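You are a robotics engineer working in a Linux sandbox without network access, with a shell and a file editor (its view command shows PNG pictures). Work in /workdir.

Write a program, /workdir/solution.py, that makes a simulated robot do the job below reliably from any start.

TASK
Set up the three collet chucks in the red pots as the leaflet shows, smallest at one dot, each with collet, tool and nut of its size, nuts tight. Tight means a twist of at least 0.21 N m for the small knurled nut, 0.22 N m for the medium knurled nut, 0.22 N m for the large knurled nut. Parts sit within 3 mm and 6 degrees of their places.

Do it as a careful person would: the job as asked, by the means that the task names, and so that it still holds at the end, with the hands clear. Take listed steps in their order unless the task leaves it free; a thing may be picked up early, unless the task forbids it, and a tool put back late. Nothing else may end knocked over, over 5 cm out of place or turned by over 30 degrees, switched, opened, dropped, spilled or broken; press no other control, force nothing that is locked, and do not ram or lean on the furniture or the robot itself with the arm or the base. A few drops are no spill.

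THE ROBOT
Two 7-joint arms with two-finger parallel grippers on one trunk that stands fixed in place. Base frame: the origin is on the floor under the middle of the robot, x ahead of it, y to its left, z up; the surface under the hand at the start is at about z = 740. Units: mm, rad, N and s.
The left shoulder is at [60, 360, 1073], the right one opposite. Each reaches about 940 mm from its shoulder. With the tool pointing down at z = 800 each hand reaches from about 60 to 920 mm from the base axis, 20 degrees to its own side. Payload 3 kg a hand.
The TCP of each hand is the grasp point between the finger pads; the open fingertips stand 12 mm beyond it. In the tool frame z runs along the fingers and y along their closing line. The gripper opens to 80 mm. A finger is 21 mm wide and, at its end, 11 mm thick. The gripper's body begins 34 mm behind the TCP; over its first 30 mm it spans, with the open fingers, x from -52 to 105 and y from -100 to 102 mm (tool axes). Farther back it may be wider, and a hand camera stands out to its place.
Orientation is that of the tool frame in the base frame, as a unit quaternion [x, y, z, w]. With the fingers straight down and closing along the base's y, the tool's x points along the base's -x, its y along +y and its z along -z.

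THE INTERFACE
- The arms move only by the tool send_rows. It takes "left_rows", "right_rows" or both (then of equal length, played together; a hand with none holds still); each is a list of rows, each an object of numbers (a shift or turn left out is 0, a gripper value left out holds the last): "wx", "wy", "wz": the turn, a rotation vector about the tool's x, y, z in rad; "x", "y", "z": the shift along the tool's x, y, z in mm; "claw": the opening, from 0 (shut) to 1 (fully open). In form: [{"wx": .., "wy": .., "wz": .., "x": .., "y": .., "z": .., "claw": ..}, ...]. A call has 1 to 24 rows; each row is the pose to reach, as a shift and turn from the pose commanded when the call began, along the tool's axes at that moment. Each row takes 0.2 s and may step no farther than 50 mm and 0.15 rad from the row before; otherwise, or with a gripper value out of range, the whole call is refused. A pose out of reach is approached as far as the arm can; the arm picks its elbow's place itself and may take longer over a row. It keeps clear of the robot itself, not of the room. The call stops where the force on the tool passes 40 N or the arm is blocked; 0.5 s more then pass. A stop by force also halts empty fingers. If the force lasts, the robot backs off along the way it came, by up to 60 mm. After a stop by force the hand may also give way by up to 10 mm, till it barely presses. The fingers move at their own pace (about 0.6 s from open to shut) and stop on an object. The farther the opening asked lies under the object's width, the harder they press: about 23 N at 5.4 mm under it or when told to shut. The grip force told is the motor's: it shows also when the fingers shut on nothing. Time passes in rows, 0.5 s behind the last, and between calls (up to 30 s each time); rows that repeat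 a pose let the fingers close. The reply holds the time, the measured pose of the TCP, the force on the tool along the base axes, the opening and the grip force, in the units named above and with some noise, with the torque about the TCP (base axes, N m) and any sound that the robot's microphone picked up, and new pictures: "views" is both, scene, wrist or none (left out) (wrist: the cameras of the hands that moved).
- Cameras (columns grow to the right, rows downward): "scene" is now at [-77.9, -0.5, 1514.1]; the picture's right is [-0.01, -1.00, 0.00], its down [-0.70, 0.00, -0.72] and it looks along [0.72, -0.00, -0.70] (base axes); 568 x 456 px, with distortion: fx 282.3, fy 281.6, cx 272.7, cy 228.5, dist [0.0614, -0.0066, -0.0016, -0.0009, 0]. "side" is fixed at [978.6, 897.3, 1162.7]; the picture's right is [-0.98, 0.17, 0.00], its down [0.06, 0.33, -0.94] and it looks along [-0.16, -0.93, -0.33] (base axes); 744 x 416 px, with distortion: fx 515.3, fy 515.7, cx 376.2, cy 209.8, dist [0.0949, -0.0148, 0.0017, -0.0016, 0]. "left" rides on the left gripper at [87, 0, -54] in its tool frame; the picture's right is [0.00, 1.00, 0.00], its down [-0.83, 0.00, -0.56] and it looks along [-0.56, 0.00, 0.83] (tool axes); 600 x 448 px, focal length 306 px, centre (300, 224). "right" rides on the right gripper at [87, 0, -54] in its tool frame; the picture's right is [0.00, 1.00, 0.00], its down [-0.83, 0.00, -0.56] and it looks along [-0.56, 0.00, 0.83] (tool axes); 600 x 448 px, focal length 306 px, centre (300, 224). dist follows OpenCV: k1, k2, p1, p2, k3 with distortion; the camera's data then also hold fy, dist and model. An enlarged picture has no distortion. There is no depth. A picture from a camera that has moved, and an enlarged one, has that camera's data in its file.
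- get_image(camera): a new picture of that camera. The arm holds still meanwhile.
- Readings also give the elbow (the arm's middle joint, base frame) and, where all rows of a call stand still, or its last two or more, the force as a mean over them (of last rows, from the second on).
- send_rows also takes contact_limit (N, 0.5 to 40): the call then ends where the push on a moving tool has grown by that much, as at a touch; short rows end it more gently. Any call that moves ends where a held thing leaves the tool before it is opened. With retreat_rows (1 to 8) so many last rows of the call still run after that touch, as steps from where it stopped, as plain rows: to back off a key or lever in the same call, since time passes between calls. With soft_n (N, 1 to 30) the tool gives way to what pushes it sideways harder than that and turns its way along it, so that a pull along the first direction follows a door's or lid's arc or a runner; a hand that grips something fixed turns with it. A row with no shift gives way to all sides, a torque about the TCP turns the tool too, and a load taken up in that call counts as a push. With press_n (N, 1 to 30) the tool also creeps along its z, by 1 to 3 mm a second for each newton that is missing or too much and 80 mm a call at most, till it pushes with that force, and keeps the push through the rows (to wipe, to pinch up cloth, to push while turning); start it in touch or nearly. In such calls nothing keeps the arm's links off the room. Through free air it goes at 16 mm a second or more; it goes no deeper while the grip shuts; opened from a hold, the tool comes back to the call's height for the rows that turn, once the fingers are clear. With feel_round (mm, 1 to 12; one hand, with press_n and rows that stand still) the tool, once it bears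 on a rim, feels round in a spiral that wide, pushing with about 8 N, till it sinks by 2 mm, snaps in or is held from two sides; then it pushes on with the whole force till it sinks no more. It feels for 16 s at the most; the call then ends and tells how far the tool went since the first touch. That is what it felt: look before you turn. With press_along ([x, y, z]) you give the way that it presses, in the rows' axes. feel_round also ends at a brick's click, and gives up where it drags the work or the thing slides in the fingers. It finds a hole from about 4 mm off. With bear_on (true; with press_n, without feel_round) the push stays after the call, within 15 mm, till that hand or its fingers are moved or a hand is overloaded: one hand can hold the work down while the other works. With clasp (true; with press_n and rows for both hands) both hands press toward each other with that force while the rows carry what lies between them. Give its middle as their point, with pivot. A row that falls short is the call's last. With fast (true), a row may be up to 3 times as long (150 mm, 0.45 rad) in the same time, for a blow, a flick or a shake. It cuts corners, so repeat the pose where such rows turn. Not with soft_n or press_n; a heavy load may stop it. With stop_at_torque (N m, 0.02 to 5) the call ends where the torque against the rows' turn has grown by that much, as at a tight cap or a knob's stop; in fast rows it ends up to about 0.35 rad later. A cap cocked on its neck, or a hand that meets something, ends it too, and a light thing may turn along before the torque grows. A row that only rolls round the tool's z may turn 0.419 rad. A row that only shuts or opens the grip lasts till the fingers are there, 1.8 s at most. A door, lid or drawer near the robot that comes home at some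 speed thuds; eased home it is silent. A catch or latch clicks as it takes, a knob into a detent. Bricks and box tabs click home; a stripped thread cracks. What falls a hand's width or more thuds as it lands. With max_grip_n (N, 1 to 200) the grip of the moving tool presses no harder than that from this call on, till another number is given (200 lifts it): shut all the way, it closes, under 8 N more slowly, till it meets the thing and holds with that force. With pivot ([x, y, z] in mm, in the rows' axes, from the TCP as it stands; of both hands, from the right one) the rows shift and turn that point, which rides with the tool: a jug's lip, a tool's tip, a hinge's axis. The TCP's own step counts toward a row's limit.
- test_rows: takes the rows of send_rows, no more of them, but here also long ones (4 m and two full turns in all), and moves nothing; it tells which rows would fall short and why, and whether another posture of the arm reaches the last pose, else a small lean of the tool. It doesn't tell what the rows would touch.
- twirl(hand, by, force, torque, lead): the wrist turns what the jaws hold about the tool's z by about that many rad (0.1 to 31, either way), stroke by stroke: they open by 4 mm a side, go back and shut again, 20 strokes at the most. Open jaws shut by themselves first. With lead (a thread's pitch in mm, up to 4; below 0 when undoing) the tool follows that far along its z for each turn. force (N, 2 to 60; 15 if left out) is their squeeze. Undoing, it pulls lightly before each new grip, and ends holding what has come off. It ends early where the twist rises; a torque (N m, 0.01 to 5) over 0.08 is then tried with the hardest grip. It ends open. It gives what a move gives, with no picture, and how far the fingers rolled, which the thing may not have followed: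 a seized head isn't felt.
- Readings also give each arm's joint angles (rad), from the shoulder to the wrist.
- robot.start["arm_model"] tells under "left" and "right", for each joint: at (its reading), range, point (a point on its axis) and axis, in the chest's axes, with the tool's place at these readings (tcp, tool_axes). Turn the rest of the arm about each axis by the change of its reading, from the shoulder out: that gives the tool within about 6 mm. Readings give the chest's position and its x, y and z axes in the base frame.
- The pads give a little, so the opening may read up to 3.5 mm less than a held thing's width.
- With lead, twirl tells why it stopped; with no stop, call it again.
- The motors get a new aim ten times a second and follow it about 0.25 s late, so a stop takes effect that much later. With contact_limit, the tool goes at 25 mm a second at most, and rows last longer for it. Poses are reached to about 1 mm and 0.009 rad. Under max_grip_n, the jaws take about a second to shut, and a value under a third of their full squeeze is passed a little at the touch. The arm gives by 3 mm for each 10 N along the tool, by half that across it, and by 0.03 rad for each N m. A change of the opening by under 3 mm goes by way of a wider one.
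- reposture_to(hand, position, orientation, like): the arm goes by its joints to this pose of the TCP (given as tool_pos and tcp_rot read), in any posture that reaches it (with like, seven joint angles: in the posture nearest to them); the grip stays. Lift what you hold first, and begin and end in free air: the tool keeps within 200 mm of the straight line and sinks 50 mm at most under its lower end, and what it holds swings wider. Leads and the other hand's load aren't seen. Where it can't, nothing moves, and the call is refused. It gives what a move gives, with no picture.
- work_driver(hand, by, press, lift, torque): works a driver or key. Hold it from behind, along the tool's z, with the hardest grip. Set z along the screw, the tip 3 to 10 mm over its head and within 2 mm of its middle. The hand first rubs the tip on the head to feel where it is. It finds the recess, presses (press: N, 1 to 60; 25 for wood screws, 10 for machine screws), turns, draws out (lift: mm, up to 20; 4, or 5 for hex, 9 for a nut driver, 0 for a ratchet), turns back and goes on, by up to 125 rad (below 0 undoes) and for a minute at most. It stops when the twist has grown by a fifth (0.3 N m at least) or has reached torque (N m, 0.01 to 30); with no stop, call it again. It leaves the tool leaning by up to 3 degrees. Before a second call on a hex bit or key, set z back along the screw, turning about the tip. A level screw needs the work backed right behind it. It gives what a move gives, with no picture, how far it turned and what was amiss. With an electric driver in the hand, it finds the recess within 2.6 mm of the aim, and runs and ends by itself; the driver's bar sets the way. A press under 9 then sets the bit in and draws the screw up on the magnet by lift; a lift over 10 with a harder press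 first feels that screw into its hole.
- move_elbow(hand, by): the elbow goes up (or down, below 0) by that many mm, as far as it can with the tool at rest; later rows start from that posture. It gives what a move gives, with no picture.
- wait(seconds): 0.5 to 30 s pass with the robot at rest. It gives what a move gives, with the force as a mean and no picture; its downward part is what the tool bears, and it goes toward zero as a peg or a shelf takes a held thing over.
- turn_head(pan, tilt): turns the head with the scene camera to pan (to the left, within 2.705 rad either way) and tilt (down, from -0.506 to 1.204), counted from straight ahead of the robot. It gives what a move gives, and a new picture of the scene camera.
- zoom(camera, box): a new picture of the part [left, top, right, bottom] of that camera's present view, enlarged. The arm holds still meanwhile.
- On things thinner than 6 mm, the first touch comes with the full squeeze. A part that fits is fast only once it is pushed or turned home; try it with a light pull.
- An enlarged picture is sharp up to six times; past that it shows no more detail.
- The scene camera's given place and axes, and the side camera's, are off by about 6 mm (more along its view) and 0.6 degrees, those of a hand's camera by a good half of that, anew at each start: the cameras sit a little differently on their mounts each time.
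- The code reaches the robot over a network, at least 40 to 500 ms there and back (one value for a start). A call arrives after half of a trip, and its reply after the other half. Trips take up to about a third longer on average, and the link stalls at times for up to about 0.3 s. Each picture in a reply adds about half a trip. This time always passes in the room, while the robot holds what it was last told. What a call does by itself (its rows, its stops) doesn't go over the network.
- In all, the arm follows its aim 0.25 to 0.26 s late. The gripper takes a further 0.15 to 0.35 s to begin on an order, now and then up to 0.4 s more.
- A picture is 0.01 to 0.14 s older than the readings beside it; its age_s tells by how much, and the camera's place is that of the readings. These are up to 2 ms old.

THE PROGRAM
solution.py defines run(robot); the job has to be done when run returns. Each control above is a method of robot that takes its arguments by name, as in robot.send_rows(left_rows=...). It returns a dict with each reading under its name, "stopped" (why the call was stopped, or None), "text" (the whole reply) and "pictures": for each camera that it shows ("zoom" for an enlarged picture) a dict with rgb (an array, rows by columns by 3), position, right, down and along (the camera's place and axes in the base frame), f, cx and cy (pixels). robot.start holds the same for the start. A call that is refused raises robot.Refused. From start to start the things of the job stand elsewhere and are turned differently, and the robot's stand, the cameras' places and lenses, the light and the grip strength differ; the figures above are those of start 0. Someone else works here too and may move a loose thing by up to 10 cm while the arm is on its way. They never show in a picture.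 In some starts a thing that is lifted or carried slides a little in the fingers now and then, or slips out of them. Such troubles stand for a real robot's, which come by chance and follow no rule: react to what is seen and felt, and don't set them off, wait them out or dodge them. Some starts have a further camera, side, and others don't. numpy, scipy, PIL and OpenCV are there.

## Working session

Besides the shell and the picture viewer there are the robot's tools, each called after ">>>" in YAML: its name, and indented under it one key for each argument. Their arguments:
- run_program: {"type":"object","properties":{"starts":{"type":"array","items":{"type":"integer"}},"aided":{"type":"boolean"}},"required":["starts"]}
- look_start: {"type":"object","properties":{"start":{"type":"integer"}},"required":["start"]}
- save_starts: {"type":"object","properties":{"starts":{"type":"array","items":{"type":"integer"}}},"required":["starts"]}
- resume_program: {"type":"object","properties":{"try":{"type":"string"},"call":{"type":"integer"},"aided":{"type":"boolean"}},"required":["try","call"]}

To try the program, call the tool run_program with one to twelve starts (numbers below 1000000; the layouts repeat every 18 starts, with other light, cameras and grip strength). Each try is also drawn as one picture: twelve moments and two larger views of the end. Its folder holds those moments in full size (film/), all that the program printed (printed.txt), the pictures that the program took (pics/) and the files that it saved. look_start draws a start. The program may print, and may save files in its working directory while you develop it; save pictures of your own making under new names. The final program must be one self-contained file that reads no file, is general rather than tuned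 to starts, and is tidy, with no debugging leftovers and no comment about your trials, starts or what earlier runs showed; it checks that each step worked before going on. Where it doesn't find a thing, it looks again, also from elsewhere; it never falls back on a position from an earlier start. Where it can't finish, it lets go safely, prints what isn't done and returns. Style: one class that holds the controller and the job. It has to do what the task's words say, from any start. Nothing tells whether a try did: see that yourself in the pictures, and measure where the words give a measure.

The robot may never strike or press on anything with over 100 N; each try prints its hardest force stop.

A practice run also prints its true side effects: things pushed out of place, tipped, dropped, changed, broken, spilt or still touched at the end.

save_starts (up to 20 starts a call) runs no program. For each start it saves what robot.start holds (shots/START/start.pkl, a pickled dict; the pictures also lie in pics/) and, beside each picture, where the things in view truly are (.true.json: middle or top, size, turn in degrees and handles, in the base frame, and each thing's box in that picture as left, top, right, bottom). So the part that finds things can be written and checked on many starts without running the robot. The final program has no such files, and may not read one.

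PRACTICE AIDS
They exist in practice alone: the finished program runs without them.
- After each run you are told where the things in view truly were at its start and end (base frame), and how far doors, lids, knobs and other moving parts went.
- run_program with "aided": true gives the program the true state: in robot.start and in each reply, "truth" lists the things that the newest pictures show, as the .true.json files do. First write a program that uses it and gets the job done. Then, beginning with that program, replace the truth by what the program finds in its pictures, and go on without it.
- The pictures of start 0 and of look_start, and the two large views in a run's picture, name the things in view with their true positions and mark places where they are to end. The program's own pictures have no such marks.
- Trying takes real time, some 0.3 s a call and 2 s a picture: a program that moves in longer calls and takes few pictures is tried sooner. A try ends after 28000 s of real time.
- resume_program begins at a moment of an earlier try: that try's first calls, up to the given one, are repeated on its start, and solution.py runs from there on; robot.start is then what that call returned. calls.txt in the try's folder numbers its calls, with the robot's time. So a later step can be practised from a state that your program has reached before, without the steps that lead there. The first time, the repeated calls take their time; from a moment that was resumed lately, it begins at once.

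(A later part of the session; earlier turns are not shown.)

```bash
cd /workdir; cat src/g_job.py src/z_debug.py
```

```text
    # ---------------------------------------------------------------- handling

    def approach(self, move):
        """Brings the fingers down to a part after a last look from just above it; gives the shift seen there."""
        part, hand = move.part, move.hand
        part.failed.append(move)
        self.chart(part)
        lift = max(-self.headroom(hand, move.take[None], 80., ROOMY)[0], 40.)
        self.travel(hand, move.take + RISE * lift, gap=80)
        shot = self.shoot(hand, self.middle(part), part.shape.length * .55 + 22)
        seen = self.polish(shot[1:2], part.shape, part.pose, 4 * np.eye(6)[:2], (4., 2.))
        seen = self.polish(shot[2:], part.shape, seen, 4 * np.eye(6)[:2], (1.6, 1.))
        shift = (seen.foot - part.pose.foot) / 2
        if seen.match < .6 * part.pose.match or np.linalg.norm(shift) > 1:
            shift = 0 * shift
            if move.open and all(np.linalg.norm(other.take[:3] - move.take[:3]) > 20 for other in part.failed[-2:-1]):
                raise Trouble(f'the {part.name} may have been moved')
        stance = move.take + np.r_[shift, 0, 0, 0]
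        self.go(hand, stance + RISE * lift, gap=move.open)
        self.trim(hand, stance + RISE * lift, 1.)
        if self.follow(hand, stance + RISE * 3, step=5., contact_limit=6):
            raise Trouble(f'the hand met something beside the {part.name}')
        if self.follow(hand, stance, contact_limit=4) and self.tool(hand)[0][2] > stance[2] + 2.5:
            self.follow(hand, stance, contact_limit=4)
        if self.tool(hand)[0][2] > stance[2] + 2.5:
            raise Trouble(f'the hand did not get down to the {part.name}')
        return shift

    def pinch(self, move):
        """Grips a part, notes its pose in the hand and gives the gap."""
        part, shift = move.part, self.approach(move)
        gap = self.grip(move.hand, 0)
        place, axes = self.tool(move.hand)
        hold = Record(foot=(part.pose.foot + shift - place) @ axes, axis=part.pose.axis @ axes)
        self.carrying = Record(move=move, back=move.take + np.r_[shift, 0, 0, 0], hold=hold)
        self.chart(part, (False, False, False))
        return gap

    def take(self, move):
        """Grips a part across its axis, which the pads bring square between them."""
        part, (height, width, *_), gap = move.part, move.grip, self.pinch(move)
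        hold = self.carrying.hold
        pads, hold.axis = (hold.foot + hold.axis * height) * (1, 0, 1), unit(hold.axis * (1, 0, 1))
        hold.foot = pads - hold.axis * height
        if part.kind == 'chuck' and height > FLANGE[1]:
            self.check_size(part, gap)
        if not width - 4.2 < gap < width + 1.5:
            raise Trouble(f'the fingers closed to {gap} mm on the {part.name}')

    def check_size(self, part, gap):
        """Exchanges two chucks in the records if the width of the nose in the fingers is that of the other."""
        for size, radius in enumerate(NOSE_RADIUS):
            other = self.parts['chuck', size]
            if other is not part and not other.done and abs(gap + .2 - 2 * radius) < .8:
                part.pose, other.pose, other.doubtful = other.pose, part.pose, True
                raise Trouble(f'the {part.name} is really the {other.name}')

    def load(self):
        """Points of the part in the hand, in the tool's frame."""
        return placed(self.carrying.move.part.shape.cloud[::12], self.carrying.hold)

    def swings(self, move, hold):
        """The angles by which a part may have swung between the pads: far only where a chuck's weight pulls it."""
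        part, play = move.part, 0 if move.part.kind == 'tool' else 8
        levers = [np.cross(attitude(stance[3:])[2], hold.axis * (CHUCK_BALANCE - move.grip[0]))[1]
                  for stance in (move.take, self.stance(move.hand)) if part.kind == 'chuck'] or [0]
        return np.radians(np.arange(-64 if min(levers) < -8 else -play, (64 if max(levers) > 8 else play) + 1, 2))

    def fit_hold(self, shot, part, pose, pads, closing, swings):
        """The best pose for a part that may have slid down between the pads or swung about their closing line."""
        tried, freedom, aside = [], np.zeros((4, 6)), unit(np.cross(closing, UP))
        shifts = np.array([UP * z + aside * x for z in np.arange(-14, 3.1) for x in np.arange(-4, 4.1)])
        for angle in swings:
            swing = turn(closing * angle)
            swung = Record(foot=pads + swing @ (pose.foot - pads), axis=swing @ pose.axis)
            found, total = self.support(shot[1:2], lambda view: self.outline(view, part.shape, swung), shifts)
            merit = found / total - np.linalg.norm(shifts * (.006, .006, .002), axis=1) - .06 * abs(angle)
            tried.append(Record(foot=swung.foot + shifts[merit.argmax()], axis=swung.axis, merit=merit.max()))
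        freedom[:3, :3], freedom[3, 3:] = (UP, closing * .5, aside * .5), closing * .02 * (len(swings) > 1)
        fits = [pose] + sorted(tried, key=lambda pose: -pose.merit)[:3]
        for view in shot[1:]:
            fits = [self.polish([view], part.shape, fit, freedom, (1.6, 1.)) for fit in fits]
        return max(fits, key=lambda fit: fit.match + .02 * (fit is fits[0]))

    def check_hold(self):
        """Looks at the part in the hand; if it has slid, notes its new pose there and says so."""
        move, hold = self.carrying.move, self.carrying.hold
        part, hand, (place, axes) = move.part, move.hand, self.tool(move.hand)
        if self.state[f'{hand}_finger_gap'] < move.grip[1] - 5:
            raise Trouble(f'the {part.name} has left the fingers')
        pose = Record(foot=place + axes @ hold.foot, axis=axes @ hold.axis)
        shot = self.shoot(hand, pose.foot + pose.axis * part.shape.length / 2, part.shape.length * .45 + 16)
        pads = pose.foot + pose.axis * move.grip[0]
        seen = self.fit_hold(shot, part, pose, pads, axes[:, 1], self.swings(move, hold))
        if seen.match < .8 * SEEN:
            raise Trouble(f'the {part.name} sits askew in the fingers')
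        slid = np.linalg.norm(seen.foot - pose.foot) > 2.2 or np.linalg.norm(seen.axis - pose.axis) > .035
        if slid:
            self.carrying.hold = Record(foot=(seen.foot - place) @ axes, axis=seen.axis @ axes)
        return slid

    def slant(self):
        return np.arctan2(self.carrying.hold.axis[0], -self.carrying.hold.axis[2])

    def aim(self):
        """The stance that brings the part in the hand to its target, the yaw as planned."""
        move = self.carrying.move
        yaw, axis = move.put[3], move.target.axis
        angles = yaw, wrap(self.slant() + np.arctan2(axis @ heading(yaw), axis[2])), 0
        return np.r_[move.target.foot - attitude(angles) @ self.carrying.hold.foot, angles]

    def hover(self, height):
        """Brings the part in the hand over its target, until a look shows that it has not slid on the way."""
        for _ in range(3):
            if not self.check_hold():
                break
            self.go(self.carrying.move.hand, self.aim() + RISE * height, step=15.)
        return self.aim()

    def lower(self, hand, stance, limit):
        """Lowers a held part until it bears, slowly at the last; gives how far above the stance that was."""
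        near = self.tool(hand)[0][2] < stance[2] + 4
        if near or not self.follow(hand, stance + RISE * 3, step=5., contact_limit=limit):
            self.follow(hand, stance - RISE * 1.5, step=1.5, contact_limit=limit)
        return self.tool(hand)[0][2] - stance[2]

    def insert(self, part, hand):
        """Lowers a held part into its seat from just above, feeling for the way in if it meets a rim."""
        depth, limit = ENTRY[part.kind](part.size), 8 if part.kind == 'chuck' else 4
        for _ in range(3):
            stance = self.hover(depth + 20)
            self.go(hand, stance + RISE * (depth + 11))
            self.trim(hand, stance + RISE * (depth + 11))
            short = self.lower(hand, stance, limit)
            if short > DROP_IN[part.kind] and part.kind != 'chuck':
                self.press(hand, [{'z': 0.}] * 3, feel_round=4)
                short = self.lower(hand, np.r_[self.stance(hand)[:2], stance[2:]], limit)
            if short < DROP_IN[part.kind]:
                return
            self.go(hand, np.r_[self.stance(hand)[:2], stance[2] + depth + 20, stance[3:]], step=10.)
        raise Trouble(f'the {part.name} did not go in')

    def carry(self, move):
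        """Takes the part in the hand to its target, or to another if it has swung; gives the move as it was made."""
        part, hand = move.part, move.hand
        self.go(hand, self.stance(hand) + RISE * (90 if part.kind == 'chuck' else 30), step=10.)
        if part.kind == 'chuck' and self.check_hold():
            slant = 5 * round(np.degrees(self.slant()) / 5)
            if slant != move.key[2]:
                move = self.plan(part, {(*move.key[:2], slant, None): [(0, self.stance(hand), move.open)]})
                if not move:
                    raise Trouble(f'the {part.name} has swung too far')
                self.carrying.move = move
        if self.at_pot(part, move.target):
            self.travel(hand, self.aim() + RISE * (ENTRY[part.kind](part.size) + 20), self.load())
            self.insert(part, hand)
        else:
            self.travel(hand, self.aim() + RISE * 40, self.load())
            stance = self.hover(40)
            self.lower(hand, stance + RISE * (max(move.put[2] - stance[2], 0) + 1.5), 4)
        return move

    def handle(self, part):
        """Makes one move with a part and looks where it has come to."""
        move = self.plan(part) if len(part.failed) % 4 < 3 else None
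        if not move:
            return self.dislodge(part)
        hand = move.hand
        self.take(move)
        if (part.kind == 'chuck' and self.at_pot(part) and self.at_pot(part, move.target)
                and abs(move.put[4] - move.take[4]) < .02):
            self.go(hand, self.stance(hand) + RISE * 3)
            self.go(hand, np.r_[self.aim()[:2], self.tool(hand)[0][2], self.aim()[3:]])
            self.lower(hand, self.aim(), 8)
        else:
            move = self.carry(move)
        return self.let_go(move)

    def nudge(self, move):
        """Pushes or rolls a part with the shut fingers and looks where it has come to."""
        part, hand, start = move.part, move.hand, self.middle(move.part)
        self.approach(move)
        if move.rolls:
            ends = self.stance(hand) + np.outer([0] * 7 + [.1, .3, .6, 1], np.r_[move.stroke, 0, 0, 0])
            self.press(hand, self.rows(hand, ends))
        else:
            self.follow(hand, self.stance(hand) + np.r_[move.stroke, 0, 0, 0], step=4., contact_limit=6)
        moved = (self.tool(hand)[0] - move.take[:3]) * (1, 1, 0)
        part.pose.foot = part.pose.foot + moved * (.4 if move.rolls else .8)
        self.go(hand, self.stance(hand) + RISE * 45, step=15.)
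        self.look_again(part)
        if not part.pose or np.linalg.norm(self.middle(part) - start) > 4:
            part.failed = []

    def dislodge(self, part):
        """Moves a part that cannot be gripped well where it is to a free place on the table."""
        move = self.plan_escape(part)
        if not move.open:
            return self.nudge(move)
        if self.pinch(move) < 2:
            raise Trouble(f'the fingers missed the {part.name}')
        lift = RISE * (30 + part.shape.length * (part.kind == 'chuck'))
        self.go(move.hand, move.take + RISE, move.take + lift, step=6.)
        self.travel(move.hand, move.put + lift, self.load())
        self.lower(move.hand, move.put + RISE * 1.5, 4)
        self.let_go(move)

    def let_go(self, move):
        part, hand = move.part, move.hand
        part.pose, part.failed = Record(foot=move.target.foot, axis=move.target.axis), []
        self.grip(hand, move.release)
        self.carrying = None
        self.go(hand, self.stance(hand) + RISE * 45, step=15.)
        self.look_again(part)

    def rise_of(self, part):
        """How far a part in its pot stands above its seat; None if it is elsewhere or awry."""
        if part.pose and part.pose.axis[2] > np.cos(np.radians(5)):
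            top, seat = part.pose.foot + part.pose.axis * part.shape.length, self.seat(part)
            if np.linalg.norm(top[:2] - seat.foot[:2]) < 2.5:
                return top[2] - TABLE - SEAT_TOP[part.kind]
        return None

    def twirl(self, hand, angle):
        """Runs a nut down by an angle or until it resists."""
        for by in np.full(2, angle / 2) if angle > 14 else [angle]:
            if self.call('twirl', hand=hand, by=float(by), lead=THREAD_PITCH, torque=TWIST_AIMED)['stopped']:
                break

    def wring(self, hand, start, gap):
        """Tightens a nut by slow strokes with the hardest grip; gives the twist that it is known to have taken.

        Fingers too weak for the twist aimed for slip round the nut, but draw it tighter with each stroke.
        """
        def takes(twist):
            self.go(hand, start)
            self.grip(hand, 0)
            rows = [{'wz': float(angle)} for angle in np.cumsum([.03] * 8 + [.11] * 16)]
            stopped = self.call('send_rows', **{f'{hand}_rows': rows}, stop_at_torque=twist)['stopped']
            self.grip(hand, gap)
            return bool(stopped)

        if not any(map(takes, [TWIST_SEATED] * 3)):
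            return 0
        if list(itertools.islice(filter(takes, [TWIST_AIMED] * WRING_STROKES), WRING_STOPS)):
            return TWIST_AIMED
        return next(filter(takes, [TWIST_TIGHT] * 4), TWIST_SEATED)

    def tighten(self, part):
        """Screws down a nut that sits on its thread; it is done if it bears and is seen to have come down."""
        self.chart(part, (False, True, True))
        way, gap = np.clip(self.rise_of(part) + NUT_TRAVEL, 0, NUT_TRAVEL), part.grips[0][1] + 14
        centre = np.r_[self.seat(part).foot[:2], TABLE + SEAT_TOP['nut'] - NUT_TRAVEL + 6]
        hand = min(HANDS, key=lambda hand: np.linalg.norm(centre - SHOULDER * (1, HANDS[hand], 1)))
        down = np.r_[centre, self.bearing(hand, centre) + HANDS[hand] * np.mean(ROLL_RANGE) + 1, 0, 0]
        start = down + RISE * way * .75
        self.travel(hand, start + RISE * 45, gap=gap)
        self.trim(hand, start + RISE * 45, 1.)
        if self.follow(hand, start, step=5., contact_limit=5):
            raise Trouble(f'the hand met something over the {part.name}')
        if part.jammed:
            self.call('twirl', hand=hand, by=-4, lead=-THREAD_PITCH)
            self.grip(hand, gap)
        self.trim(hand, start)
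        self.twirl(hand, 2 * np.pi * way / THREAD_PITCH + 1.5)
        twist = self.wring(hand, down, gap)
        self.go(hand, self.stance(hand) + RISE * 45, step=15.)
        self.look_again(part)
        rise = self.rise_of(part)
        part.done = twist > 0 and rise is not None and abs(rise + NUT_TRAVEL) < 1.5
        part.jammed = twist > 0 and not part.done
        if not part.done:
            raise Trouble(f'the {part.name} is not tight')
        print(f'The {part.name} took a twist of {twist} N m.' if twist >= TWIST_TIGHT else
              f'The {part.name} is as tight as the fingers can turn it; they slip before its twist can be read.')

    def advance(self, part):
        """Takes the next step with a part whose pose is known."""
        rise = self.rise_of(part)
        if part.kind == 'nut' and rise is not None and rise < 2.5:
            self.tighten(part)
        elif not self.seated(part):
            self.handle(part)
        part.done = part.done or self.seated(part)

    def seated(self, part):
        rise = self.rise_of(part)
        return part.kind != 'nut' and rise is not None and abs(rise) < 2

    def recover(self):
        """Gets the hands clear after a step went wrong, putting back what is held."""
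        if self.carrying:
            part, hand, back = self.carrying.move.part, self.carrying.move.hand, self.carrying.back
            if self.state[f'{hand}_finger_gap'] > 2:
                self.chart(part, (False, False, False))
                if np.linalg.norm(self.stance(hand) - back) > 3:
                    self.follow(hand, *self.route(hand, self.stance(hand), back + RISE * 60, self.load()))
                    self.lower(hand, back, 4)
                self.grip(hand, self.state[f'{hand}_finger_gap'] + 10)
            self.carrying = None
        for hand in HANDS:
            if self.tool(hand)[0][2] < TABLE + 200:
                self.follow(hand, self.stance(hand) + RISE * 60, step=15.)

    def set_up(self, kind):
        """Works on the three parts of a kind in turn until each is seen in its place."""
        parts = [part for part in self.parts.values() if part.kind == kind]
        while todo := [part for part in parts if not part.done and part.tries < MOST_TRIES]:
            part = min(todo, key=lambda part: (bool(part.pose) and not part.doubtful, part.setbacks // 3))
            try:
                if not part.pose:
                    self.search(part)
                    part.tries += 0 if part.pose else SEARCH_TRIES
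                elif part.doubtful:
                    self.look_again(part)
                else:
                    self.advance(part)
                    part.tries += .4
            except FAULTS as trouble:
                print(f'{trouble}; trying again')
                part.tries, part.setbacks, part.doubtful = part.tries + 1, part.setbacks + (not self.carrying), True
                self.recover()
        if not all(part.done for part in parts):
            raise Trouble(f'not every {kind} could be set up')

    def run(self):
        try:
            self.get_bearings()
            for kind in KINDS:
                self.set_up(kind)
        except FAULTS as trouble:
            print(f'Giving up: {trouble}')
        try:
            self.recover()
            self.chart()
            for hand in HANDS:
                self.park(hand)
        except FAULTS as trouble:
            print(f'Could not park: {trouble}')
        missing = [part.name for part in self.parts.values() if not part.done]
        print('Not done: ' + ', '.join(missing) if missing else 'All three chucks are set up.')


def run(robot):
    Fitter(robot).run()


# ======================================================================= DEBUG (dev only)
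import pickle, time, traceback
NAMES={'chuck':['small collet chuck','medium collet chuck','large collet chuck'],'collet':[s+' gold collet' for s in SIZES],'tool':['black twist drill','silver edge finder','grey spot drill'],'nut':[s+' knurled nut' for s in SIZES]}
np.set_printoptions(linewidth=200,suppress=True,precision=2)
LIMIT=1900; TIGHTEN=(0,1,2); DROP={}; FAILCAL=0; LAST='nut'; PLACE=1
class Dbg(Fitter):
    n=0; truth={}; t=0; k=0; calls=None; dropped=()
    def log(s,*a): print(f'[{s.n} {s.t:.0f}s]',*a,flush=True)
    def call(s,name,**a):
        if s.t>LIMIT: raise RuntimeError('time limit')
        s.calls=s.calls or open('log.txt','w',1)
        if s.armed is not None and name=='send_rows' and 'contact_limit' not in a:
            h=[k for k in a if k.endswith('_rows')][0]
            if s.armed<len(a[h]):
                for row in a[h][s.armed:]: row['claw']=min(s.state[h[:-5]+'_finger_gap']/80+.12,1)
                a[h]=a[h][:s.armed+3]; s.armed=None; s.call(name,**a); s.log('DROP at',s.stance(h[:-5])); s.grip(h[:-5],0); raise Trouble('dropped for practice')
            s.armed-=len(a[h])
        r=super().call(name,**a); s.n+=1; s.t=r.get('time_s',s.t)
        if r.get('truth'): s.truth={**s.truth,**{t['name']:t for t in r['truth']}}
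        h=a.get('hand') or ([k for k in a if k.endswith('_rows')] or ['     '])[0][:-5]
        if name=='test_rows':
            if 'fall short' in r['text']: s.log('TEST',r['text'][:100])
        elif h:
            print(s.n,f'{s.t:.0f}',name,h,len(a.get(h+'_rows',())),a.get('contact_limit',''),s.stance(h),r[h+'_contact_force'],r[h+'_finger_gap'],r[h+'_grip_force'],r[h+'_joint angles'],r[h+'_elbow'],r['stopped'] or '',*[l for l in r['text'].split('\n') if 'sound' in l or 'heard' in l],file=s.calls)
            if 'stop_at_torque' in a: s.log('  stroke',a['stop_at_torque'],bool(r['stopped']),r[h+'_moment'][2],s.truth and [s.truth[n]['yaw'] for n in NAMES['nut']])
            elif name=='twirl' or 'feel_round' in a or r['stopped'] and 'as much as was asked' not in r['stopped'] and 'amount asked' not in r['stopped']:
                s.log('  ',name,str(r['stopped'])[:100],r[h+'_tool_pos'],r[h+'_contact_force'],r[h+'_finger_gap'],r['text'].split('rolled')[-1][:24].replace('\n',' ')*(name=='twirl'))
        return r
    def follow(s,hand,*corners,**o):
        r=super().follow(hand,*corners,**o); e=s.stance(hand)-corners[-1]
        if not r and (abs(e[:3]).max()>4 or abs(e[3:]).max()>.04): s.log('SHORT',hand,corners[-1],e,s.state[hand+'_joint angles'])
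        return r
    def err(s,part,pose):
        t=s.truth.get(NAMES[part.kind][part.size]); c=pose.foot+pose.axis*part.shape.length/2
        o=f'{c.round()} t{np.degrees(np.arccos(np.clip(pose.axis[2],-1,1))):.0f} m{getattr(pose,"match",0):.2f}'
        if t: o+=f' E{(c-t["centre"]).round(1)} tt{t["tilt"]}'
        if getattr(pose,'slots',None) is not None: o+=f' sl {np.degrees(pose.slots):.0f}'+(f'/{(t["yaw"]+90)%180:.0f}' if t else '')
        return o
    def dump(s,tag,**d):
        s.k+=1
        d.update(mount=s.mount,pots=s.pots,holes=s.holes,row=s.row,truth=s.truth,heights=s.heights.astype(np.float16),poses={k:p.pose for k,p in s.parts.items()},
                 firsts={k:p.first for k,p in s.parts.items()},done={k:p.done for k,p in s.parts.items()},state={k:v for k,v in s.state.items() if k.startswith(tuple(HANDS))},spotlist=[dict(vars(p),shape=None) for p in s.spots])
        import gzip; pickle.dump(d,gzip.open(f'd{s.n:04d}_{tag}.pkl.gz','wb',1))
    def view(s,hand,picture,gap=80.,shrink=1.):
        v=super().view(hand,picture,gap,shrink); v.picture,v.gap=picture,gap; return v
    def pics(s,shots): return [(v[0].hand,{k:x for k,x in v[0].picture.items()},v[0].gap) for v in shots]
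    def refine_mounts(s,views):
        if len(views)==12: return super().refine_mounts(views)
        s.dump('calib',views=s.pics([[v] for v in views]),weight=s.mount_weight,ground=s.ground,bench=s.bench,leaflet=s.leaflet)
        super().refine_mounts(views)
    def find_spots(s,v):
        super().find_spots(v)
        if SURVEY_HEIGHTS.index(s.survey_height)<FAILCAL: raise Trouble('practice failure')
    def read_dots(s,v):
        super().read_dots(v); s.log('dots',s.pots.ravel())
    def shoot(s,*a):
        s.shot=super().shoot(*a); return s.shot
    def mark_changes(s,v):
        s.dump('survey',views=s.pics([[x] for x in v])); super().mark_changes(v)
    def try_spots(s,kind,spots):
        s.log('spots',kind,' '.join(f'({p.place[0]:.0f},{p.place[1]:.0f}){getattr(p.pose,"merit",0):.0f}' for p in spots),'| true',[s.truth[n]['centre'] for n in NAMES[kind] if n in s.truth]); super().try_spots(kind,spots)
    def inspect(s,spot,parts,lengthwise=None):
        t=time.process_time(); shots,poses=super().inspect(spot,parts,lengthwise)
        s.dump('insp',spot=spot,keys=[(p.kind,p.size) for p in parts],shots=s.pics(shots),fits=poses,lengthwise=lengthwise)
        if len(parts)>1 or not poses[0]: s.log('insp',parts[0].kind,spot.round(),' '.join(f'{p.size}:{q.match:.2f}/{q.merit:.0f}' for p,q in zip(parts,poses) if q),f'cpu {time.process_time()-t:.1f}')
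        return shots,poses
    def accept(s,part,pose,shots):
        super().accept(part,pose,shots); s.log(' =',part.name,s.err(part,pose))
    def plan(s,part,takes=None,**o):
        t=time.process_time(); m=super().plan(part,takes,**o)
        if not m: return s.log('NOPLAN',part.name)
        s.log('REPLAN' if takes else 'TIGHTPLAN' if o else 'PLAN',part.name,m.hand,m.key[1:],m.take,m.put,round(m.open),round(m.release),f'cost {m.cost:.1f} cpu {time.process_time()-t:.1f}'); return m
    def pinch(s,move):
        try: gap=super().pinch(move)
        except Trouble:
            s.dump('last',key=(move.part.kind,move.part.size),shots=s.pics([s.shot])); raise
        s.log(' took',s.state[move.hand+'_finger_gap'],s.state[move.hand+'_grip_force'],'N'); return gap
    def fit_hold(s,shot,part,pose,pads,closing,swings):
        seen=super().fit_hold(shot,part,pose,pads,closing,swings)
        s.dump('hold',key=(part.kind,part.size),shots=s.pics([shot]),fits=[pose,seen],tool=s.tool(shot[0].hand),pads=pads,swings=swings)
        s.log(' hold',s.err(part,pose),'| seen',s.err(part,seen)); return seen
    def let_go(s,m):
        s.log(' let go',s.stance(m.hand)); super().let_go(m)
    def wring(s,*a):
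        n=s.n; r=super().wring(*a); s.log('  wring',r,(s.n-n)//4,'strokes'); return r
    def tighten(s,part):
        def ang(): return s.truth[NAMES['nut'][part.size]]['yaw']-s.truth[NAMES['chuck'][part.size]]['yaw'] if s.truth else 0
        if part.size in TIGHTEN:
            if not hasattr(part,'y0'): part.y0=ang()
            super().tighten(part); s.log('TIGHT',part.name,'phi',wrap(part.y0-ang(),360))
        else: part.done=True
    armed=None
    def carry(s,move):
        if move.part.kind in DROP and s.dropped.count(move.part.name)<DROP[move.part.kind] and s.at_pot(move.part,move.target):
            s.dropped+=(move.part.name,); s.armed=np.random.randint(6,20)
        try: return super().carry(move)
        finally: s.armed=None
    def plan_escape(s,part):
        t=time.process_time(); m=super().plan_escape(part); s.log('ESCAPE' if m.open else 'NUDGE',part.name,m.hand,m.take,getattr(m,'stroke',''),getattr(m,'rolls',''),getattr(m,'put',''),round(m.open),f'cost {m.cost:.1f}',f'cpu {time.process_time()-t:.1f}'); return m
    goal=None
    def seat(s,part): return s.goal or super().seat(part)
    def place_trials(s):
        along,across=heading(s.row),heading(s.row+np.pi/2)
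        for sp in s.spots:
            if sp.kind in ('chuck','collet') and sp.pose.merit>0:
                P=placed(sp.shape.cloud,sp.pose); np.maximum.at(s.ground,s.cells(P),(P[:,2]-TABLE).astype(np.float32))
        s.search(s.parts['tool',0])
        for part in [s.parts['tool',i] for i in np.random.permutation(3)]:
            for k in ('chuck','collet'):
                for i in range(3): s.parts[k,i].pose=None
            try:
                for _ in range(12):
                    side=np.sign(across[0]); way=np.random.choice([-1,1]); u=np.random.uniform(-80,80)
                    foot=np.r_[s.pots[1],TABLE+1]+across*side*(PLATE[1]/2+part.shape.radius+2.5)+along*(u-33*way)
                    s.goal=Record(foot=foot,axis=unit(UP+.4*way*along-.04*side*across),slots=None)
                    m=Fitter.plan(s,part)
                    if m and m.target is s.goal: break
                else: raise Trouble('no plan')
                s.take(m); s.carry(m); s.goal=None; s.grip(m.hand,m.release); s.carrying=None; part.pose=None; part.failed=[]
                s.go(m.hand,s.stance(m.hand)+RISE*90); s.park(m.hand); s.call('get_image',camera='scene')
                for k in ('chuck','collet'):
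                    for i in range(3): s.parts[k,i].pose=s.seat(s.parts[k,i]); s.parts[k,i].done=True
                s.try_spots('tool',[s.spot('tool',np.array(s.truth[NAMES['tool'][part.size]]['centre'][:2]),0)])
            except FAULTS as t:
                s.log('placing failed',t); s.goal=None; s.recover(); part.done=True; continue
            for k in range(9):
                try:
                    if not part.pose:
                        if s.truth[NAMES['tool'][part.size]]['centre'][2]<700: break
                        s.try_spots('tool',[s.spot('tool',np.array(s.truth[NAMES['tool'][part.size]]['centre'][:2]),0)])
                    elif part.doubtful: s.look_again(part)
                    else:
                        s.log('off plate',(abs((s.middle(part)[:2]-s.pots[1])@across[:2])-PLATE[1]/2).round(1),'skew',np.degrees(np.arcsin(part.pose.axis@across)).round())
                        if Fitter.plan(s,part): s.log('FREED',part.name); break
                        s.dislodge(part)
                except FAULTS as t:
                    print(t,'; again'); part.doubtful=True; s.recover()
            part.done=True
        raise Trouble('trials over')
    def set_up(s,kind):
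        if PLACE: return s.place_trials()
        if KINDS.index(kind)>KINDS.index(LAST): return
        for p in s.parts.values():
            if p.kind==kind and getattr(s,'bad',{}).get(p.size):
                p.done=True; p.pose=Record(foot=np.array(s.truth[NAMES[kind][p.size]]['centre'])-UP*p.shape.length/2,axis=UP)
        try: super().set_up(kind)
        except Trouble:
            if not DROP: raise
            s.bad=getattr(s,'bad',{})
            for p in s.parts.values():
                if p.kind==kind and not p.done: s.log('FAILED',p.name,s.truth[NAMES[kind][p.size]]['centre'],s.truth[NAMES[kind][p.size]]['tilt']); s.bad[p.size]=p.done=True
def run(robot):
    d=Dbg(robot)
    try: d.run()
    except Exception as e: print(traceback.format_exc() if 'time limit' not in str(e) else 'TIME')
    print(' '*2100); import resource; print('END',resource.getrusage(0).ru_maxrss>>10,'MB',d.n,d.t,''.join('+' if p.done else '-' for p in d.parts.values()))
```

```bash
cd /workdir; cat src/f_plan.py; cat dev/ed.py dev/brief.sh dev/odd.sh; ls runs | tail -8
```

```text
    # ---------------------------------------------------------------- choosing grasps

    def seat(self, part):
        """The pose in which a part is to be let go: on the axis of the part or pot that takes it."""
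        place = self.pots[part.size]
        if part.kind != 'chuck':
            below = self.parts['collet' if part.kind == 'tool' else 'chuck', part.size]
            place = (below.pose.foot + below.pose.axis * below.shape.length)[:2]
        return Record(foot=np.r_[place, TABLE + SEAT_TOP[part.kind] - part.shape.length], axis=UP,
                      slots=self.row + np.pi / 2 if part.kind == 'chuck' else None)

    def options(self, part, pose, leeway=None, keyed=False, dodges=DODGES[:1]):
        """The ways to hold a part at a pose, as lists of (cost, stance, gap), by the hold that they make.

        The hand may stay higher by leeway; without one, by as much as leaves the part between the pads.
        A keyed hold also fixes where the chuck's slots are in the hand.
        """
        tilt, azimuth = np.arccos(np.clip(pose.axis[2], -1, 1)), np.arctan2(pose.axis[1], pose.axis[0])
        if np.sin(tilt) < .12:
            ways = [(i % 12 if keyed else None, yaw + (pose.slots if keyed else 0), np.pi * (tilt > 1), 0, 0)
                    for i, yaw in enumerate(YAWS)]
        else:
            ways = [(None, *way, *dodge) for way in ((azimuth, tilt), (azimuth + np.pi, -tilt)) for dodge in dodges]
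        found = {}
        for hand, (number, (height, width, least, most)) in itertools.product(HANDS, enumerate(part.grips)):
            holds = [(slant, key, yaw, wrap(np.radians(slant) + tipped), *dodge) for key, yaw, tipped, *dodge in ways
                     for slant in range(-175, 181, 5) if least <= abs(slant) <= most]
            holds = [hold for hold in holds if -.9 < hold[3] < 1.25]
            if not holds:
                continue
            yaw, lean, roll, skew = np.array([hold[2:] for hold in holds]).T
            axes = turn(skew[:, None] * UP) @ turn(roll[:, None] * pose.axis) @ attitude(np.c_[yaw, lean, 0 * yaw])
            stances = np.c_[pose.foot + pose.axis * height - PAD_AHEAD * axes[..., 2], angles_of(axes)]
            costs = self.strain(hand, stances) + 2 * abs(lean) + 5 * abs(roll) + 8 * abs(skew) + .4 * number
            gaps = (width + 8 + 24 * abs(np.sin(roll)) + 18 * abs(np.sin(skew))) / np.cos(roll) / np.cos(skew)
            limit = np.full(len(holds), leeway) if leeway else (
                PAD_HALF * np.cos(lean) + FINGER_HALF * abs(np.sin(lean)) - 2.5 if np.sin(tilt) > .5 else
                np.full(len(holds), 2. + 6 * number))
            usable = np.flatnonzero(np.isfinite(costs))
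            if len(usable):
                rise = np.maximum(-self.headroom(hand, stances[usable], gaps[usable], CLOSE), 0)
                stances[usable, 2] += rise
                costs[usable] += .2 * rise + 1.2
                usable = usable[rise <= limit[usable]]
            if len(usable):
                roomy = usable[self.headroom(hand, stances[usable], gaps[usable] + 8, ROOMY) > -.01]
                costs[roomy] -= 1.2
                gaps[roomy] += 8
            for i in usable:
                found.setdefault((hand, number, *holds[i][:2]), []).append((costs[i], stances[i], gaps[i]))
        return found

    def spans(self):
        """Maps of the distance from each shoulder."""
        return np.array([np.hypot(*self.local(Record(at=SHOULDER[:2] * (1, side), yaw=0))) for side in (1, -1)])

    def openness(self, height):
        """Maps of the distance from all that is over a height, and of how good a place is for gripping."""
        room = cv2.distanceTransform((self.bench & (self.layers[0] <= height)).astype(np.uint8), cv2.DIST_L2, 5) * CELL
        return room, np.minimum(room, 110) - .25 * np.maximum(self.spans().max(0) - 640, 0)

    def clearings(self):
        """Free places on the table, well away from everything and in reach of both arms if possible."""
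        room, worth = self.openness(0)
        worth, places = (worth + 100) * (room > 45), []
        for _ in range(3):
            places.append(CORNER + CELL * np.array(cv2.minMaxLoc(worth)[3]))
            worth[np.hypot(*self.local(Record(at=places[-1], yaw=0))) < 110] = 0
        return places

    def layovers(self, part):
        """Poses on the table from which a part can be gripped anew, each with the ways to put it so and to take it."""
        lying, stops, leans = self.lying_tilt(part), [], (0, -.3, .3) if part.kind == 'nut' else (0, -.3, .3, .45)
        for place in self.clearings():
            rests = [[(lying + extra, azimuth) for extra in leans] for azimuth in YAWS[::2]]
            if part.kind in ('collet', 'nut'):
                rests.append([(0, 0)])
            for rest in rests:
                poses = [self.rest_pose(part, place, 0, *way) for way in rest]
                puts = [(pose, self.options(part, pose, 6.), 4 * abs(way[0] - rest[0][0]))
                        for pose, way in zip(poses, rest)]
                stops.append(Record(puts=puts, takes=self.options(part, poses[0]), onward=np.inf))
        return stops

    @staticmethod
    def cheapest(takes, puts):
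        """The least cost of a move by one of some holds to one of some targets."""
        return min((min(way[0] for way in takes[hold]) + min(way[0] for way in ways[hold]) + extra
                    for _, ways, extra in puts for hold in ways if hold in takes), default=np.inf)

    def plan(self, part, takes=None):
        """The next move of a part: straight to its seat if that is easy, else by way of the table.

        takes is given for a part that is already in the hand. Gives None if there is no such move.
        """
        seat, keyed = self.seat(part), part.kind == 'chuck' and part.pose.slots is not None
        if not takes:
            self.chart(part, (False, True, True))
            takes = self.options(part, part.pose, dodges=DODGES)
            takes.update(self.options(part, part.pose, keyed=True) if keyed else {})
            takes = {hold: [(cost + self.mistrust(part, hold[0], stance), stance, gap) for cost, stance, gap in ways]
                     for hold, ways in takes.items()}
        self.chart(part, (False, False, False))
        finals = [(seat, self.options(part, seat, EARLY[part.kind], seat.slots is not None), 0)]
        if part.kind == 'chuck' and not (keyed and self.at_pot(part)):
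            on_keys = Record(foot=seat.foot + UP * KEY_HEIGHT, axis=UP)
            finals.append((on_keys, self.options(part, on_keys, EARLY[part.kind]), MOVE_COST))
        puts = finals
        if self.cheapest(takes, finals) > MOVE_COST + 3:
            stops = self.layovers(part)
            for _ in range(2):
                for stop in stops:
                    stop.onward = self.cheapest(stop.takes, puts) + MOVE_COST
                puts = finals + [(pose, ways, extra + stop.onward) for stop in stops if np.isfinite(stop.onward)
                                 for pose, ways, extra in stop.puts]
        moves = []
        for target, ways, extra in puts:
            for hold in ways.keys() & takes.keys():
                yaw, idle = self.stance(hold[0])[3], .5 * self.parked(hold[0])
                moves += [Record(part=part, hand=hold[0], key=hold, grip=part.grips[hold[1]], target=target,
                                 take=take, put=put, open=opening, release=release,
                                 cost=first + second + extra + idle + .1 * (abs(take[3] - yaw) + abs(put[3] - take[3])))
                          for first, take, opening in takes[hold] for second, put, release in ways[hold]]
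        refused = []
        for move in sorted(moves, key=lambda move: move.cost):
            if len(refused) < 25 and not any(move.hand == other.hand and abs(move.take - other.take).max() < 1 and
                                             abs(move.put - other.put).max() < .3 for other in refused):
                if self.reachable(move.hand, move.take, move.put + RISE * 50, move.put):
                    return move
                refused.append(move)
        return None

    def pinches(self, part, hand):
        """All ways to pinch a part in a tight place: askew, by its top, or by its ends."""
        self.chart(part, (False, True, True))
        axis, cloud = part.pose.axis, placed(part.shape.cloud[::len(part.shape.cloud) // 1500 + 1], part.pose)
        ways = np.array(list(itertools.product(YAWS + np.arctan2(axis[1], axis[0]), np.linspace(-.8, 1.15, 14),
                                               (-.3, -.15, 0, .15, .3), (-.4, -.2, 0, .2, .4), (-6, -3, 0, 3, 6))))
        angles, along, aside, axes = ways[:, :3], ways[:, 3], ways[:, 4], attitude(ways[:, :3])
        skew = np.arcsin(abs(axes[..., 1] @ axis) * .999)
        by_ends = (skew > 1.28) & (along == 0)
        pads = self.middle(part) + np.outer(along, axis) * part.shape.length + aside[:, None] * axes[..., 0]
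        stances = np.c_[pads - PAD_AHEAD * axes[..., 2], angles]
        reach = np.max([abs(((part.pose.foot + axis * z - pads) * axes[..., 1]).sum(1)) + r * np.cos(skew)
                        for r, z in part.shape.skin], 0)
        gaps = 6 + 2 * np.minimum(reach, (part.shape.radius + (abs(aside) + 11) * np.sin(skew)) / np.cos(skew))
        costs = self.strain(hand, stances) + abs(ways[:, 1:]) @ (1, 3, 3, .1) + 4 * np.sin(2 * skew)
        usable = np.flatnonzero(np.isfinite(costs) & (gaps < 80) & (by_ends | (skew < .85)))
        stances[usable, 2] += np.maximum(-self.headroom(hand, stances[usable], gaps[usable], TIGHT), 0)
        found = []
        for i in usable:
            x, y, z = ((cloud - stances[i, :3]) @ axes[i]).T
            band = abs(x) < PAD_HALF - 2
            caught = band & (abs(z - PAD_AHEAD) < PAD_HALF - 2)
            if caught.any() and z.min() > -30:
                # The pads must meet the part where its sides are steep, or they squeeze it out.
                firmness = min(y[caught].max(), -y[caught].min()) / abs(y[band & (abs(z - z[caught].max()) < 6)]).max()
                if firmness > (.98 if by_ends[i] else .8):
                    found.append(Record(part=part, hand=hand, take=stances[i], open=gaps[i],
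                                        cost=costs[i] + 15 * (1 - firmness) + self.mistrust(part, hand, stances[i])))
        return found

    def strokes(self, part, rolls):
        """Strokes, drawn by lot, that take a part toward the open: their starts, their ways and their costs."""
        middle, worth = self.middle(part), self.openness(PLATE[2] + 5)[1]
        limits = ((0, -.2, 0, -8, 14), (7, .2, 0, 7, 36)) if rolls else ((0, -.5, -1, 14, 0), (7, .5, 1, 50, 60))
        azimuth, along, aside, behind, beyond = self.lots.uniform(*limits, (30000, 5)).T
        pushes = heading(azimuth)
        starts = (middle + np.outer(along, part.pose.axis) * part.shape.length - behind[:, None] * pushes +
                  aside[:, None] * part.shape.radius * np.cross(UP, pushes))
        gains = worth[self.cells(middle + (beyond[:, None] + FINGER_HALF) * pushes)] - worth[self.cells(middle)]
        lengthwise = abs(pushes @ part.pose.axis)
        costs = 10 - np.minimum(gains, 60) / 15 + (4 * lengthwise - .2 * behind if rolls else abs(aside))
        useful = (gains > 3) & (lengthwise < (.6 if rolls else 1))
        return starts[useful], ((behind + beyond)[:, None] * pushes)[useful], costs[useful]

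    def nudges(self, part, hand, rolls):
        """Ways to move a part with the shut fingers: set down beside it they push it, on top of it they roll it."""
        self.chart(part, (False, False, False))
        span = np.sort(placed(part.shape.cloud, part.pose)[:, 2])[[0, -1]]
        top, height = span[1] + max(TABLE - span[0], 0), span[1] - span[0]
        level, sink = (top + 4, height) if rolls else (top - .35 * height, 0)
        starts, ways, costs = self.strokes(part, rolls)
        path = starts[:, None] + np.linspace(0, 1, 7)[:, None] * ways[:, None]
        free = np.flatnonzero(self.height_near(0, 8, path).max(1) < level + 4)
        if top > TABLE + 60 or not len(free) or rolls and abs(part.pose.axis[2]) > .5:
            return []
        free, angles = np.resize(free, 30000), self.lots.uniform((0, -1, -.5), (2 * np.pi, 1.2, .5), (30000, 3))
        axes, ways = attitude(angles), ways[free]
        tips = np.c_[starts[free, :2], level + abs(axes[:, 2, :2]) @ (FINGER_HALF, FINGER[0][0][1])]
        stances = np.c_[tips - FINGER_AHEAD * axes[..., 2], angles]
        costs = costs[free] + self.strain(hand, stances)
        costs += rolls * 6 * np.linalg.norm((axes[..., 2] + .25 * unit(ways))[:, :2], axis=1)
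        usable, room = np.flatnonzero(np.isfinite(costs)), np.full(len(costs), .1 if rolls else 12.)

        def headroom(share, margins):
            shifts = share * (ways[usable] - UP * sink * share)
            return self.headroom(hand, stances[usable] + shifts @ np.eye(3, 6), 0., margins)

        for share in (.25, 1, .5, .75, 0):
            if not share:
                self.chart(part)
            room[usable] = np.minimum(room[usable], headroom(share, TIGHT))
            usable = usable[room[usable] > 0]
        if not rolls:
            overlap = room[usable] - np.min([headroom(share, ((0, 0),) * 3) for share in np.linspace(.2, 1, 9)], 0)
            costs[usable] -= 2 * overlap / height
            usable = usable[overlap > .55 * height]
        return [Record(part=part, hand=hand, take=stances[i] - RISE * room[i], open=0., stroke=ways[i], rolls=rolls,
                       cost=costs[i] + self.mistrust(part, hand, stances[i])) for i in usable]

    def plan_escape(self, part):
        """A move that only gets a part out into the open, the way up that it is: by a pinch or by a nudge."""
        moves = [move for hand in HANDS for move in self.pinches(part, hand)]
        if min((move.cost for move in moves), default=np.inf) > 5:
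            moves += [move for hand in HANDS for rolls in (False, True) for move in self.nudges(part, hand, rolls)]
        self.chart(part, (False, False, False))
        middle, spins = self.middle(part), np.repeat(wrap(YAWS[::2]), 3)
        height = middle[2] + TABLE - placed(part.shape.cloud, part.pose)[:, 2].min()
        places, turns = np.c_[np.tile(self.clearings(), (12, 1)), np.full(36, height)], turn(spins[:, None] * UP)
        for move in sorted(moves, key=lambda move: move.cost)[:20]:
            take, move.release = move.take, move.open + 6
            if not move.open:
                if self.reachable(move.hand, take):
                    return move
                continue
            puts = np.c_[places + turns @ (take[:3] - middle), take[3] + spins, np.tile(take[4:], (36, 1))]
            rise = np.maximum(-self.headroom(move.hand, puts, move.release, CLOSE), 0)
            puts[:, 2] += rise
            costs = self.strain(move.hand, puts) + .3 * abs(spins) + .3 * rise
            best = costs.argmin()
            if costs[best] < 9 and self.reachable(move.hand, take, puts[best]):
                move.put, move.target = puts[best], Record(foot=places[best] + turns[best] @ (part.pose.foot - middle),
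                                                           axis=turns[best] @ part.pose.axis)
                return move
        raise Trouble(f'no way was found to grip the {part.name}')

    @staticmethod
    def mistrust(part, hand, stance):
        """The extra cost of a grasp that is like those which have gone wrong."""
        return sum(.6 + 2 * (np.linalg.norm(stance[3:] - move.take[3:]) < .4)
                   for move in part.failed if move.hand == hand)

    def at_pot(self, part, pose=None):
        return np.linalg.norm(self.middle(part, pose)[:2] - self.pots[part.size]) < 8

def edit(f,*pairs):
    f='/workdir/src/'+f; s=open(f).read()
    for a,b in pairs:
        assert s.count(a)==1,(f,a,s.count(a))
        s=s.replace(a,b)
    open(f,'w').write(s)
def between(f,a,b,new):
    f='/workdir/src/'+f; s=open(f).read(); i=s.index(a); j=s.index(b,i) if b else len(s)
    open(f,'w').write(s[:i]+new+s[j:])
#!/bin/sh
# brief.sh RUN_START : condensed log
grep -v "^ *$" /workdir/runs/$1/printed.txt | grep -v " hold \| let go\| took \|TEST\|dropped for\| spots .*  |" | sed 's/  */ /g; s/ cpu [0-9.]*//; s/| true.*//' | awk '{k=$0; sub(/^\[[0-9]+ [0-9]+s\]/,"",k); if(k!=p) print; p=k}' | cut -c1-${2:-170}
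#!/bin/sh
# odd.sh RUN : everything out of the ordinary
for f in /workdir/runs/$1_start*/printed.txt; do echo "== ${f#/workdir/runs/}" $(grep TIGHT\  $f | sed 's/.*phi//' | tr '\n' ' ') $(grep " took" $f | head -1 | awk '{print $(NF-1)}')N; grep "again\|SHORT\|stopped in\|NOPLAN\|ESCAPE\|REPLAN\|Giving\|Not done\|Error\|TIME\|FAILED\|NUDGE" $f | sed 's/  */ /g; s/; the commanded pose.*//' | cut -c1-${2:-150}; done
039_start43
039_start6
039_start9
040_start15
040_start16
040_start5
040_start8
040_start9
```

```bash
cd /workdir; sh dev/brief.sh 040_start8 150 | head -60; echo; sh dev/brief.sh 040_start15 150 | head -50; grep -n "explained\|def mark_changes" -A0 src/*.py
```

```text
[104 162s] dots [570.1 239.64 570.15 149.84 570.1 60.05]
[104 162s] spots tool (660,-130)155 (660,-186)144 (660,-74)70 (570,240)0 
[116 180s] insp tool [ 660. -130. 778.] 2:0.54/19
[128 200s] insp tool [ 660. -186. 778.] 0:0.41/10
[138 215s] insp tool [660. -74. 778.] 1:0.44/24
[138 215s] = large tool [ 660. -130. 781.] t0 m0.54 E[-0.1 -0.1 0. ] tt0
[138 215s] = small tool [ 660. -186. 778.] t0 m0.41 E[ 0.3 -0.2 0. ] tt0
[138 215s] = medium tool [660. -74. 780.] t0 m0.44 E[ 0.1 -0. 0. ] tt0
[162 264s] spots tool (773,77)0 
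[174 283s] insp tool [773. 77. 773.] 1:0.46/40 2:0.55/45
[174 283s] = large tool [774. 78. 746.] t90 m0.55 E[113.8 208. -35.3] tt0
[174 283s] spots tool (773,77)0 
[174 283s] placing failed no plan
Giving up: trials over
Not done: small nut, medium nut, large nut
END 409 MB 178 354.0 +++++++++---

[104 154s] dots [619.83 239.35 619.86 149.46 619.83 59.5 ]
[104 154s] spots tool (710,-131)173 (710,-187)148 (710,-75)91 (620,239)0 
[116 172s] insp tool [ 710. -131. 778.] 2:0.53/17
[129 196s] insp tool [ 710. -187. 778.] 0:0.48/12
[140 211s] insp tool [710. -75. 778.] 1:0.41/21
[140 211s] = large tool [ 710. -130. 781.] t0 m0.53 E[ 0.4 -0.2 0. ] tt0
[140 211s] = small tool [ 710. -186. 778.] t0 m0.48 E[ 0.5 -0.1 0. ] tt0
[140 211s] = medium tool [710. -74. 780.] t0 m0.41 E[ 0.2 -0.3 0. ] tt0
[162 265s] spots tool (844,93)0 
[174 283s] insp tool [844. 93. 773.] 1:0.40/29 2:0.51/41
[174 283s] = large tool [844. 91. 746.] t90 m0.51 E[134.5 220.9 -34.8] tt0
[174 283s] spots tool (844,93)0 
[174 283s] placing failed no plan
Giving up: trials over
Not done: small nut, medium nut, large nut
END 407 MB 179 355.3 +++++++++---
src/c_see.py:202:    def mark_changes(self, views):
--
src/d_parts.py:249:        self.spots = [spot for spot in spots if not self.explained(spot)]
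--
src/d_parts.py:268:    def explained(self, spot):
--
src/d_parts.py:379:            if all(part.pose for part in parts) or self.explained(spot):
--
src/d_parts.py:394:        self.spots = [spot for spot in self.spots if spot.kind != kind and not self.explained(spot)]
--
src/z_debug.py:60:    def mark_changes(s,v):
```

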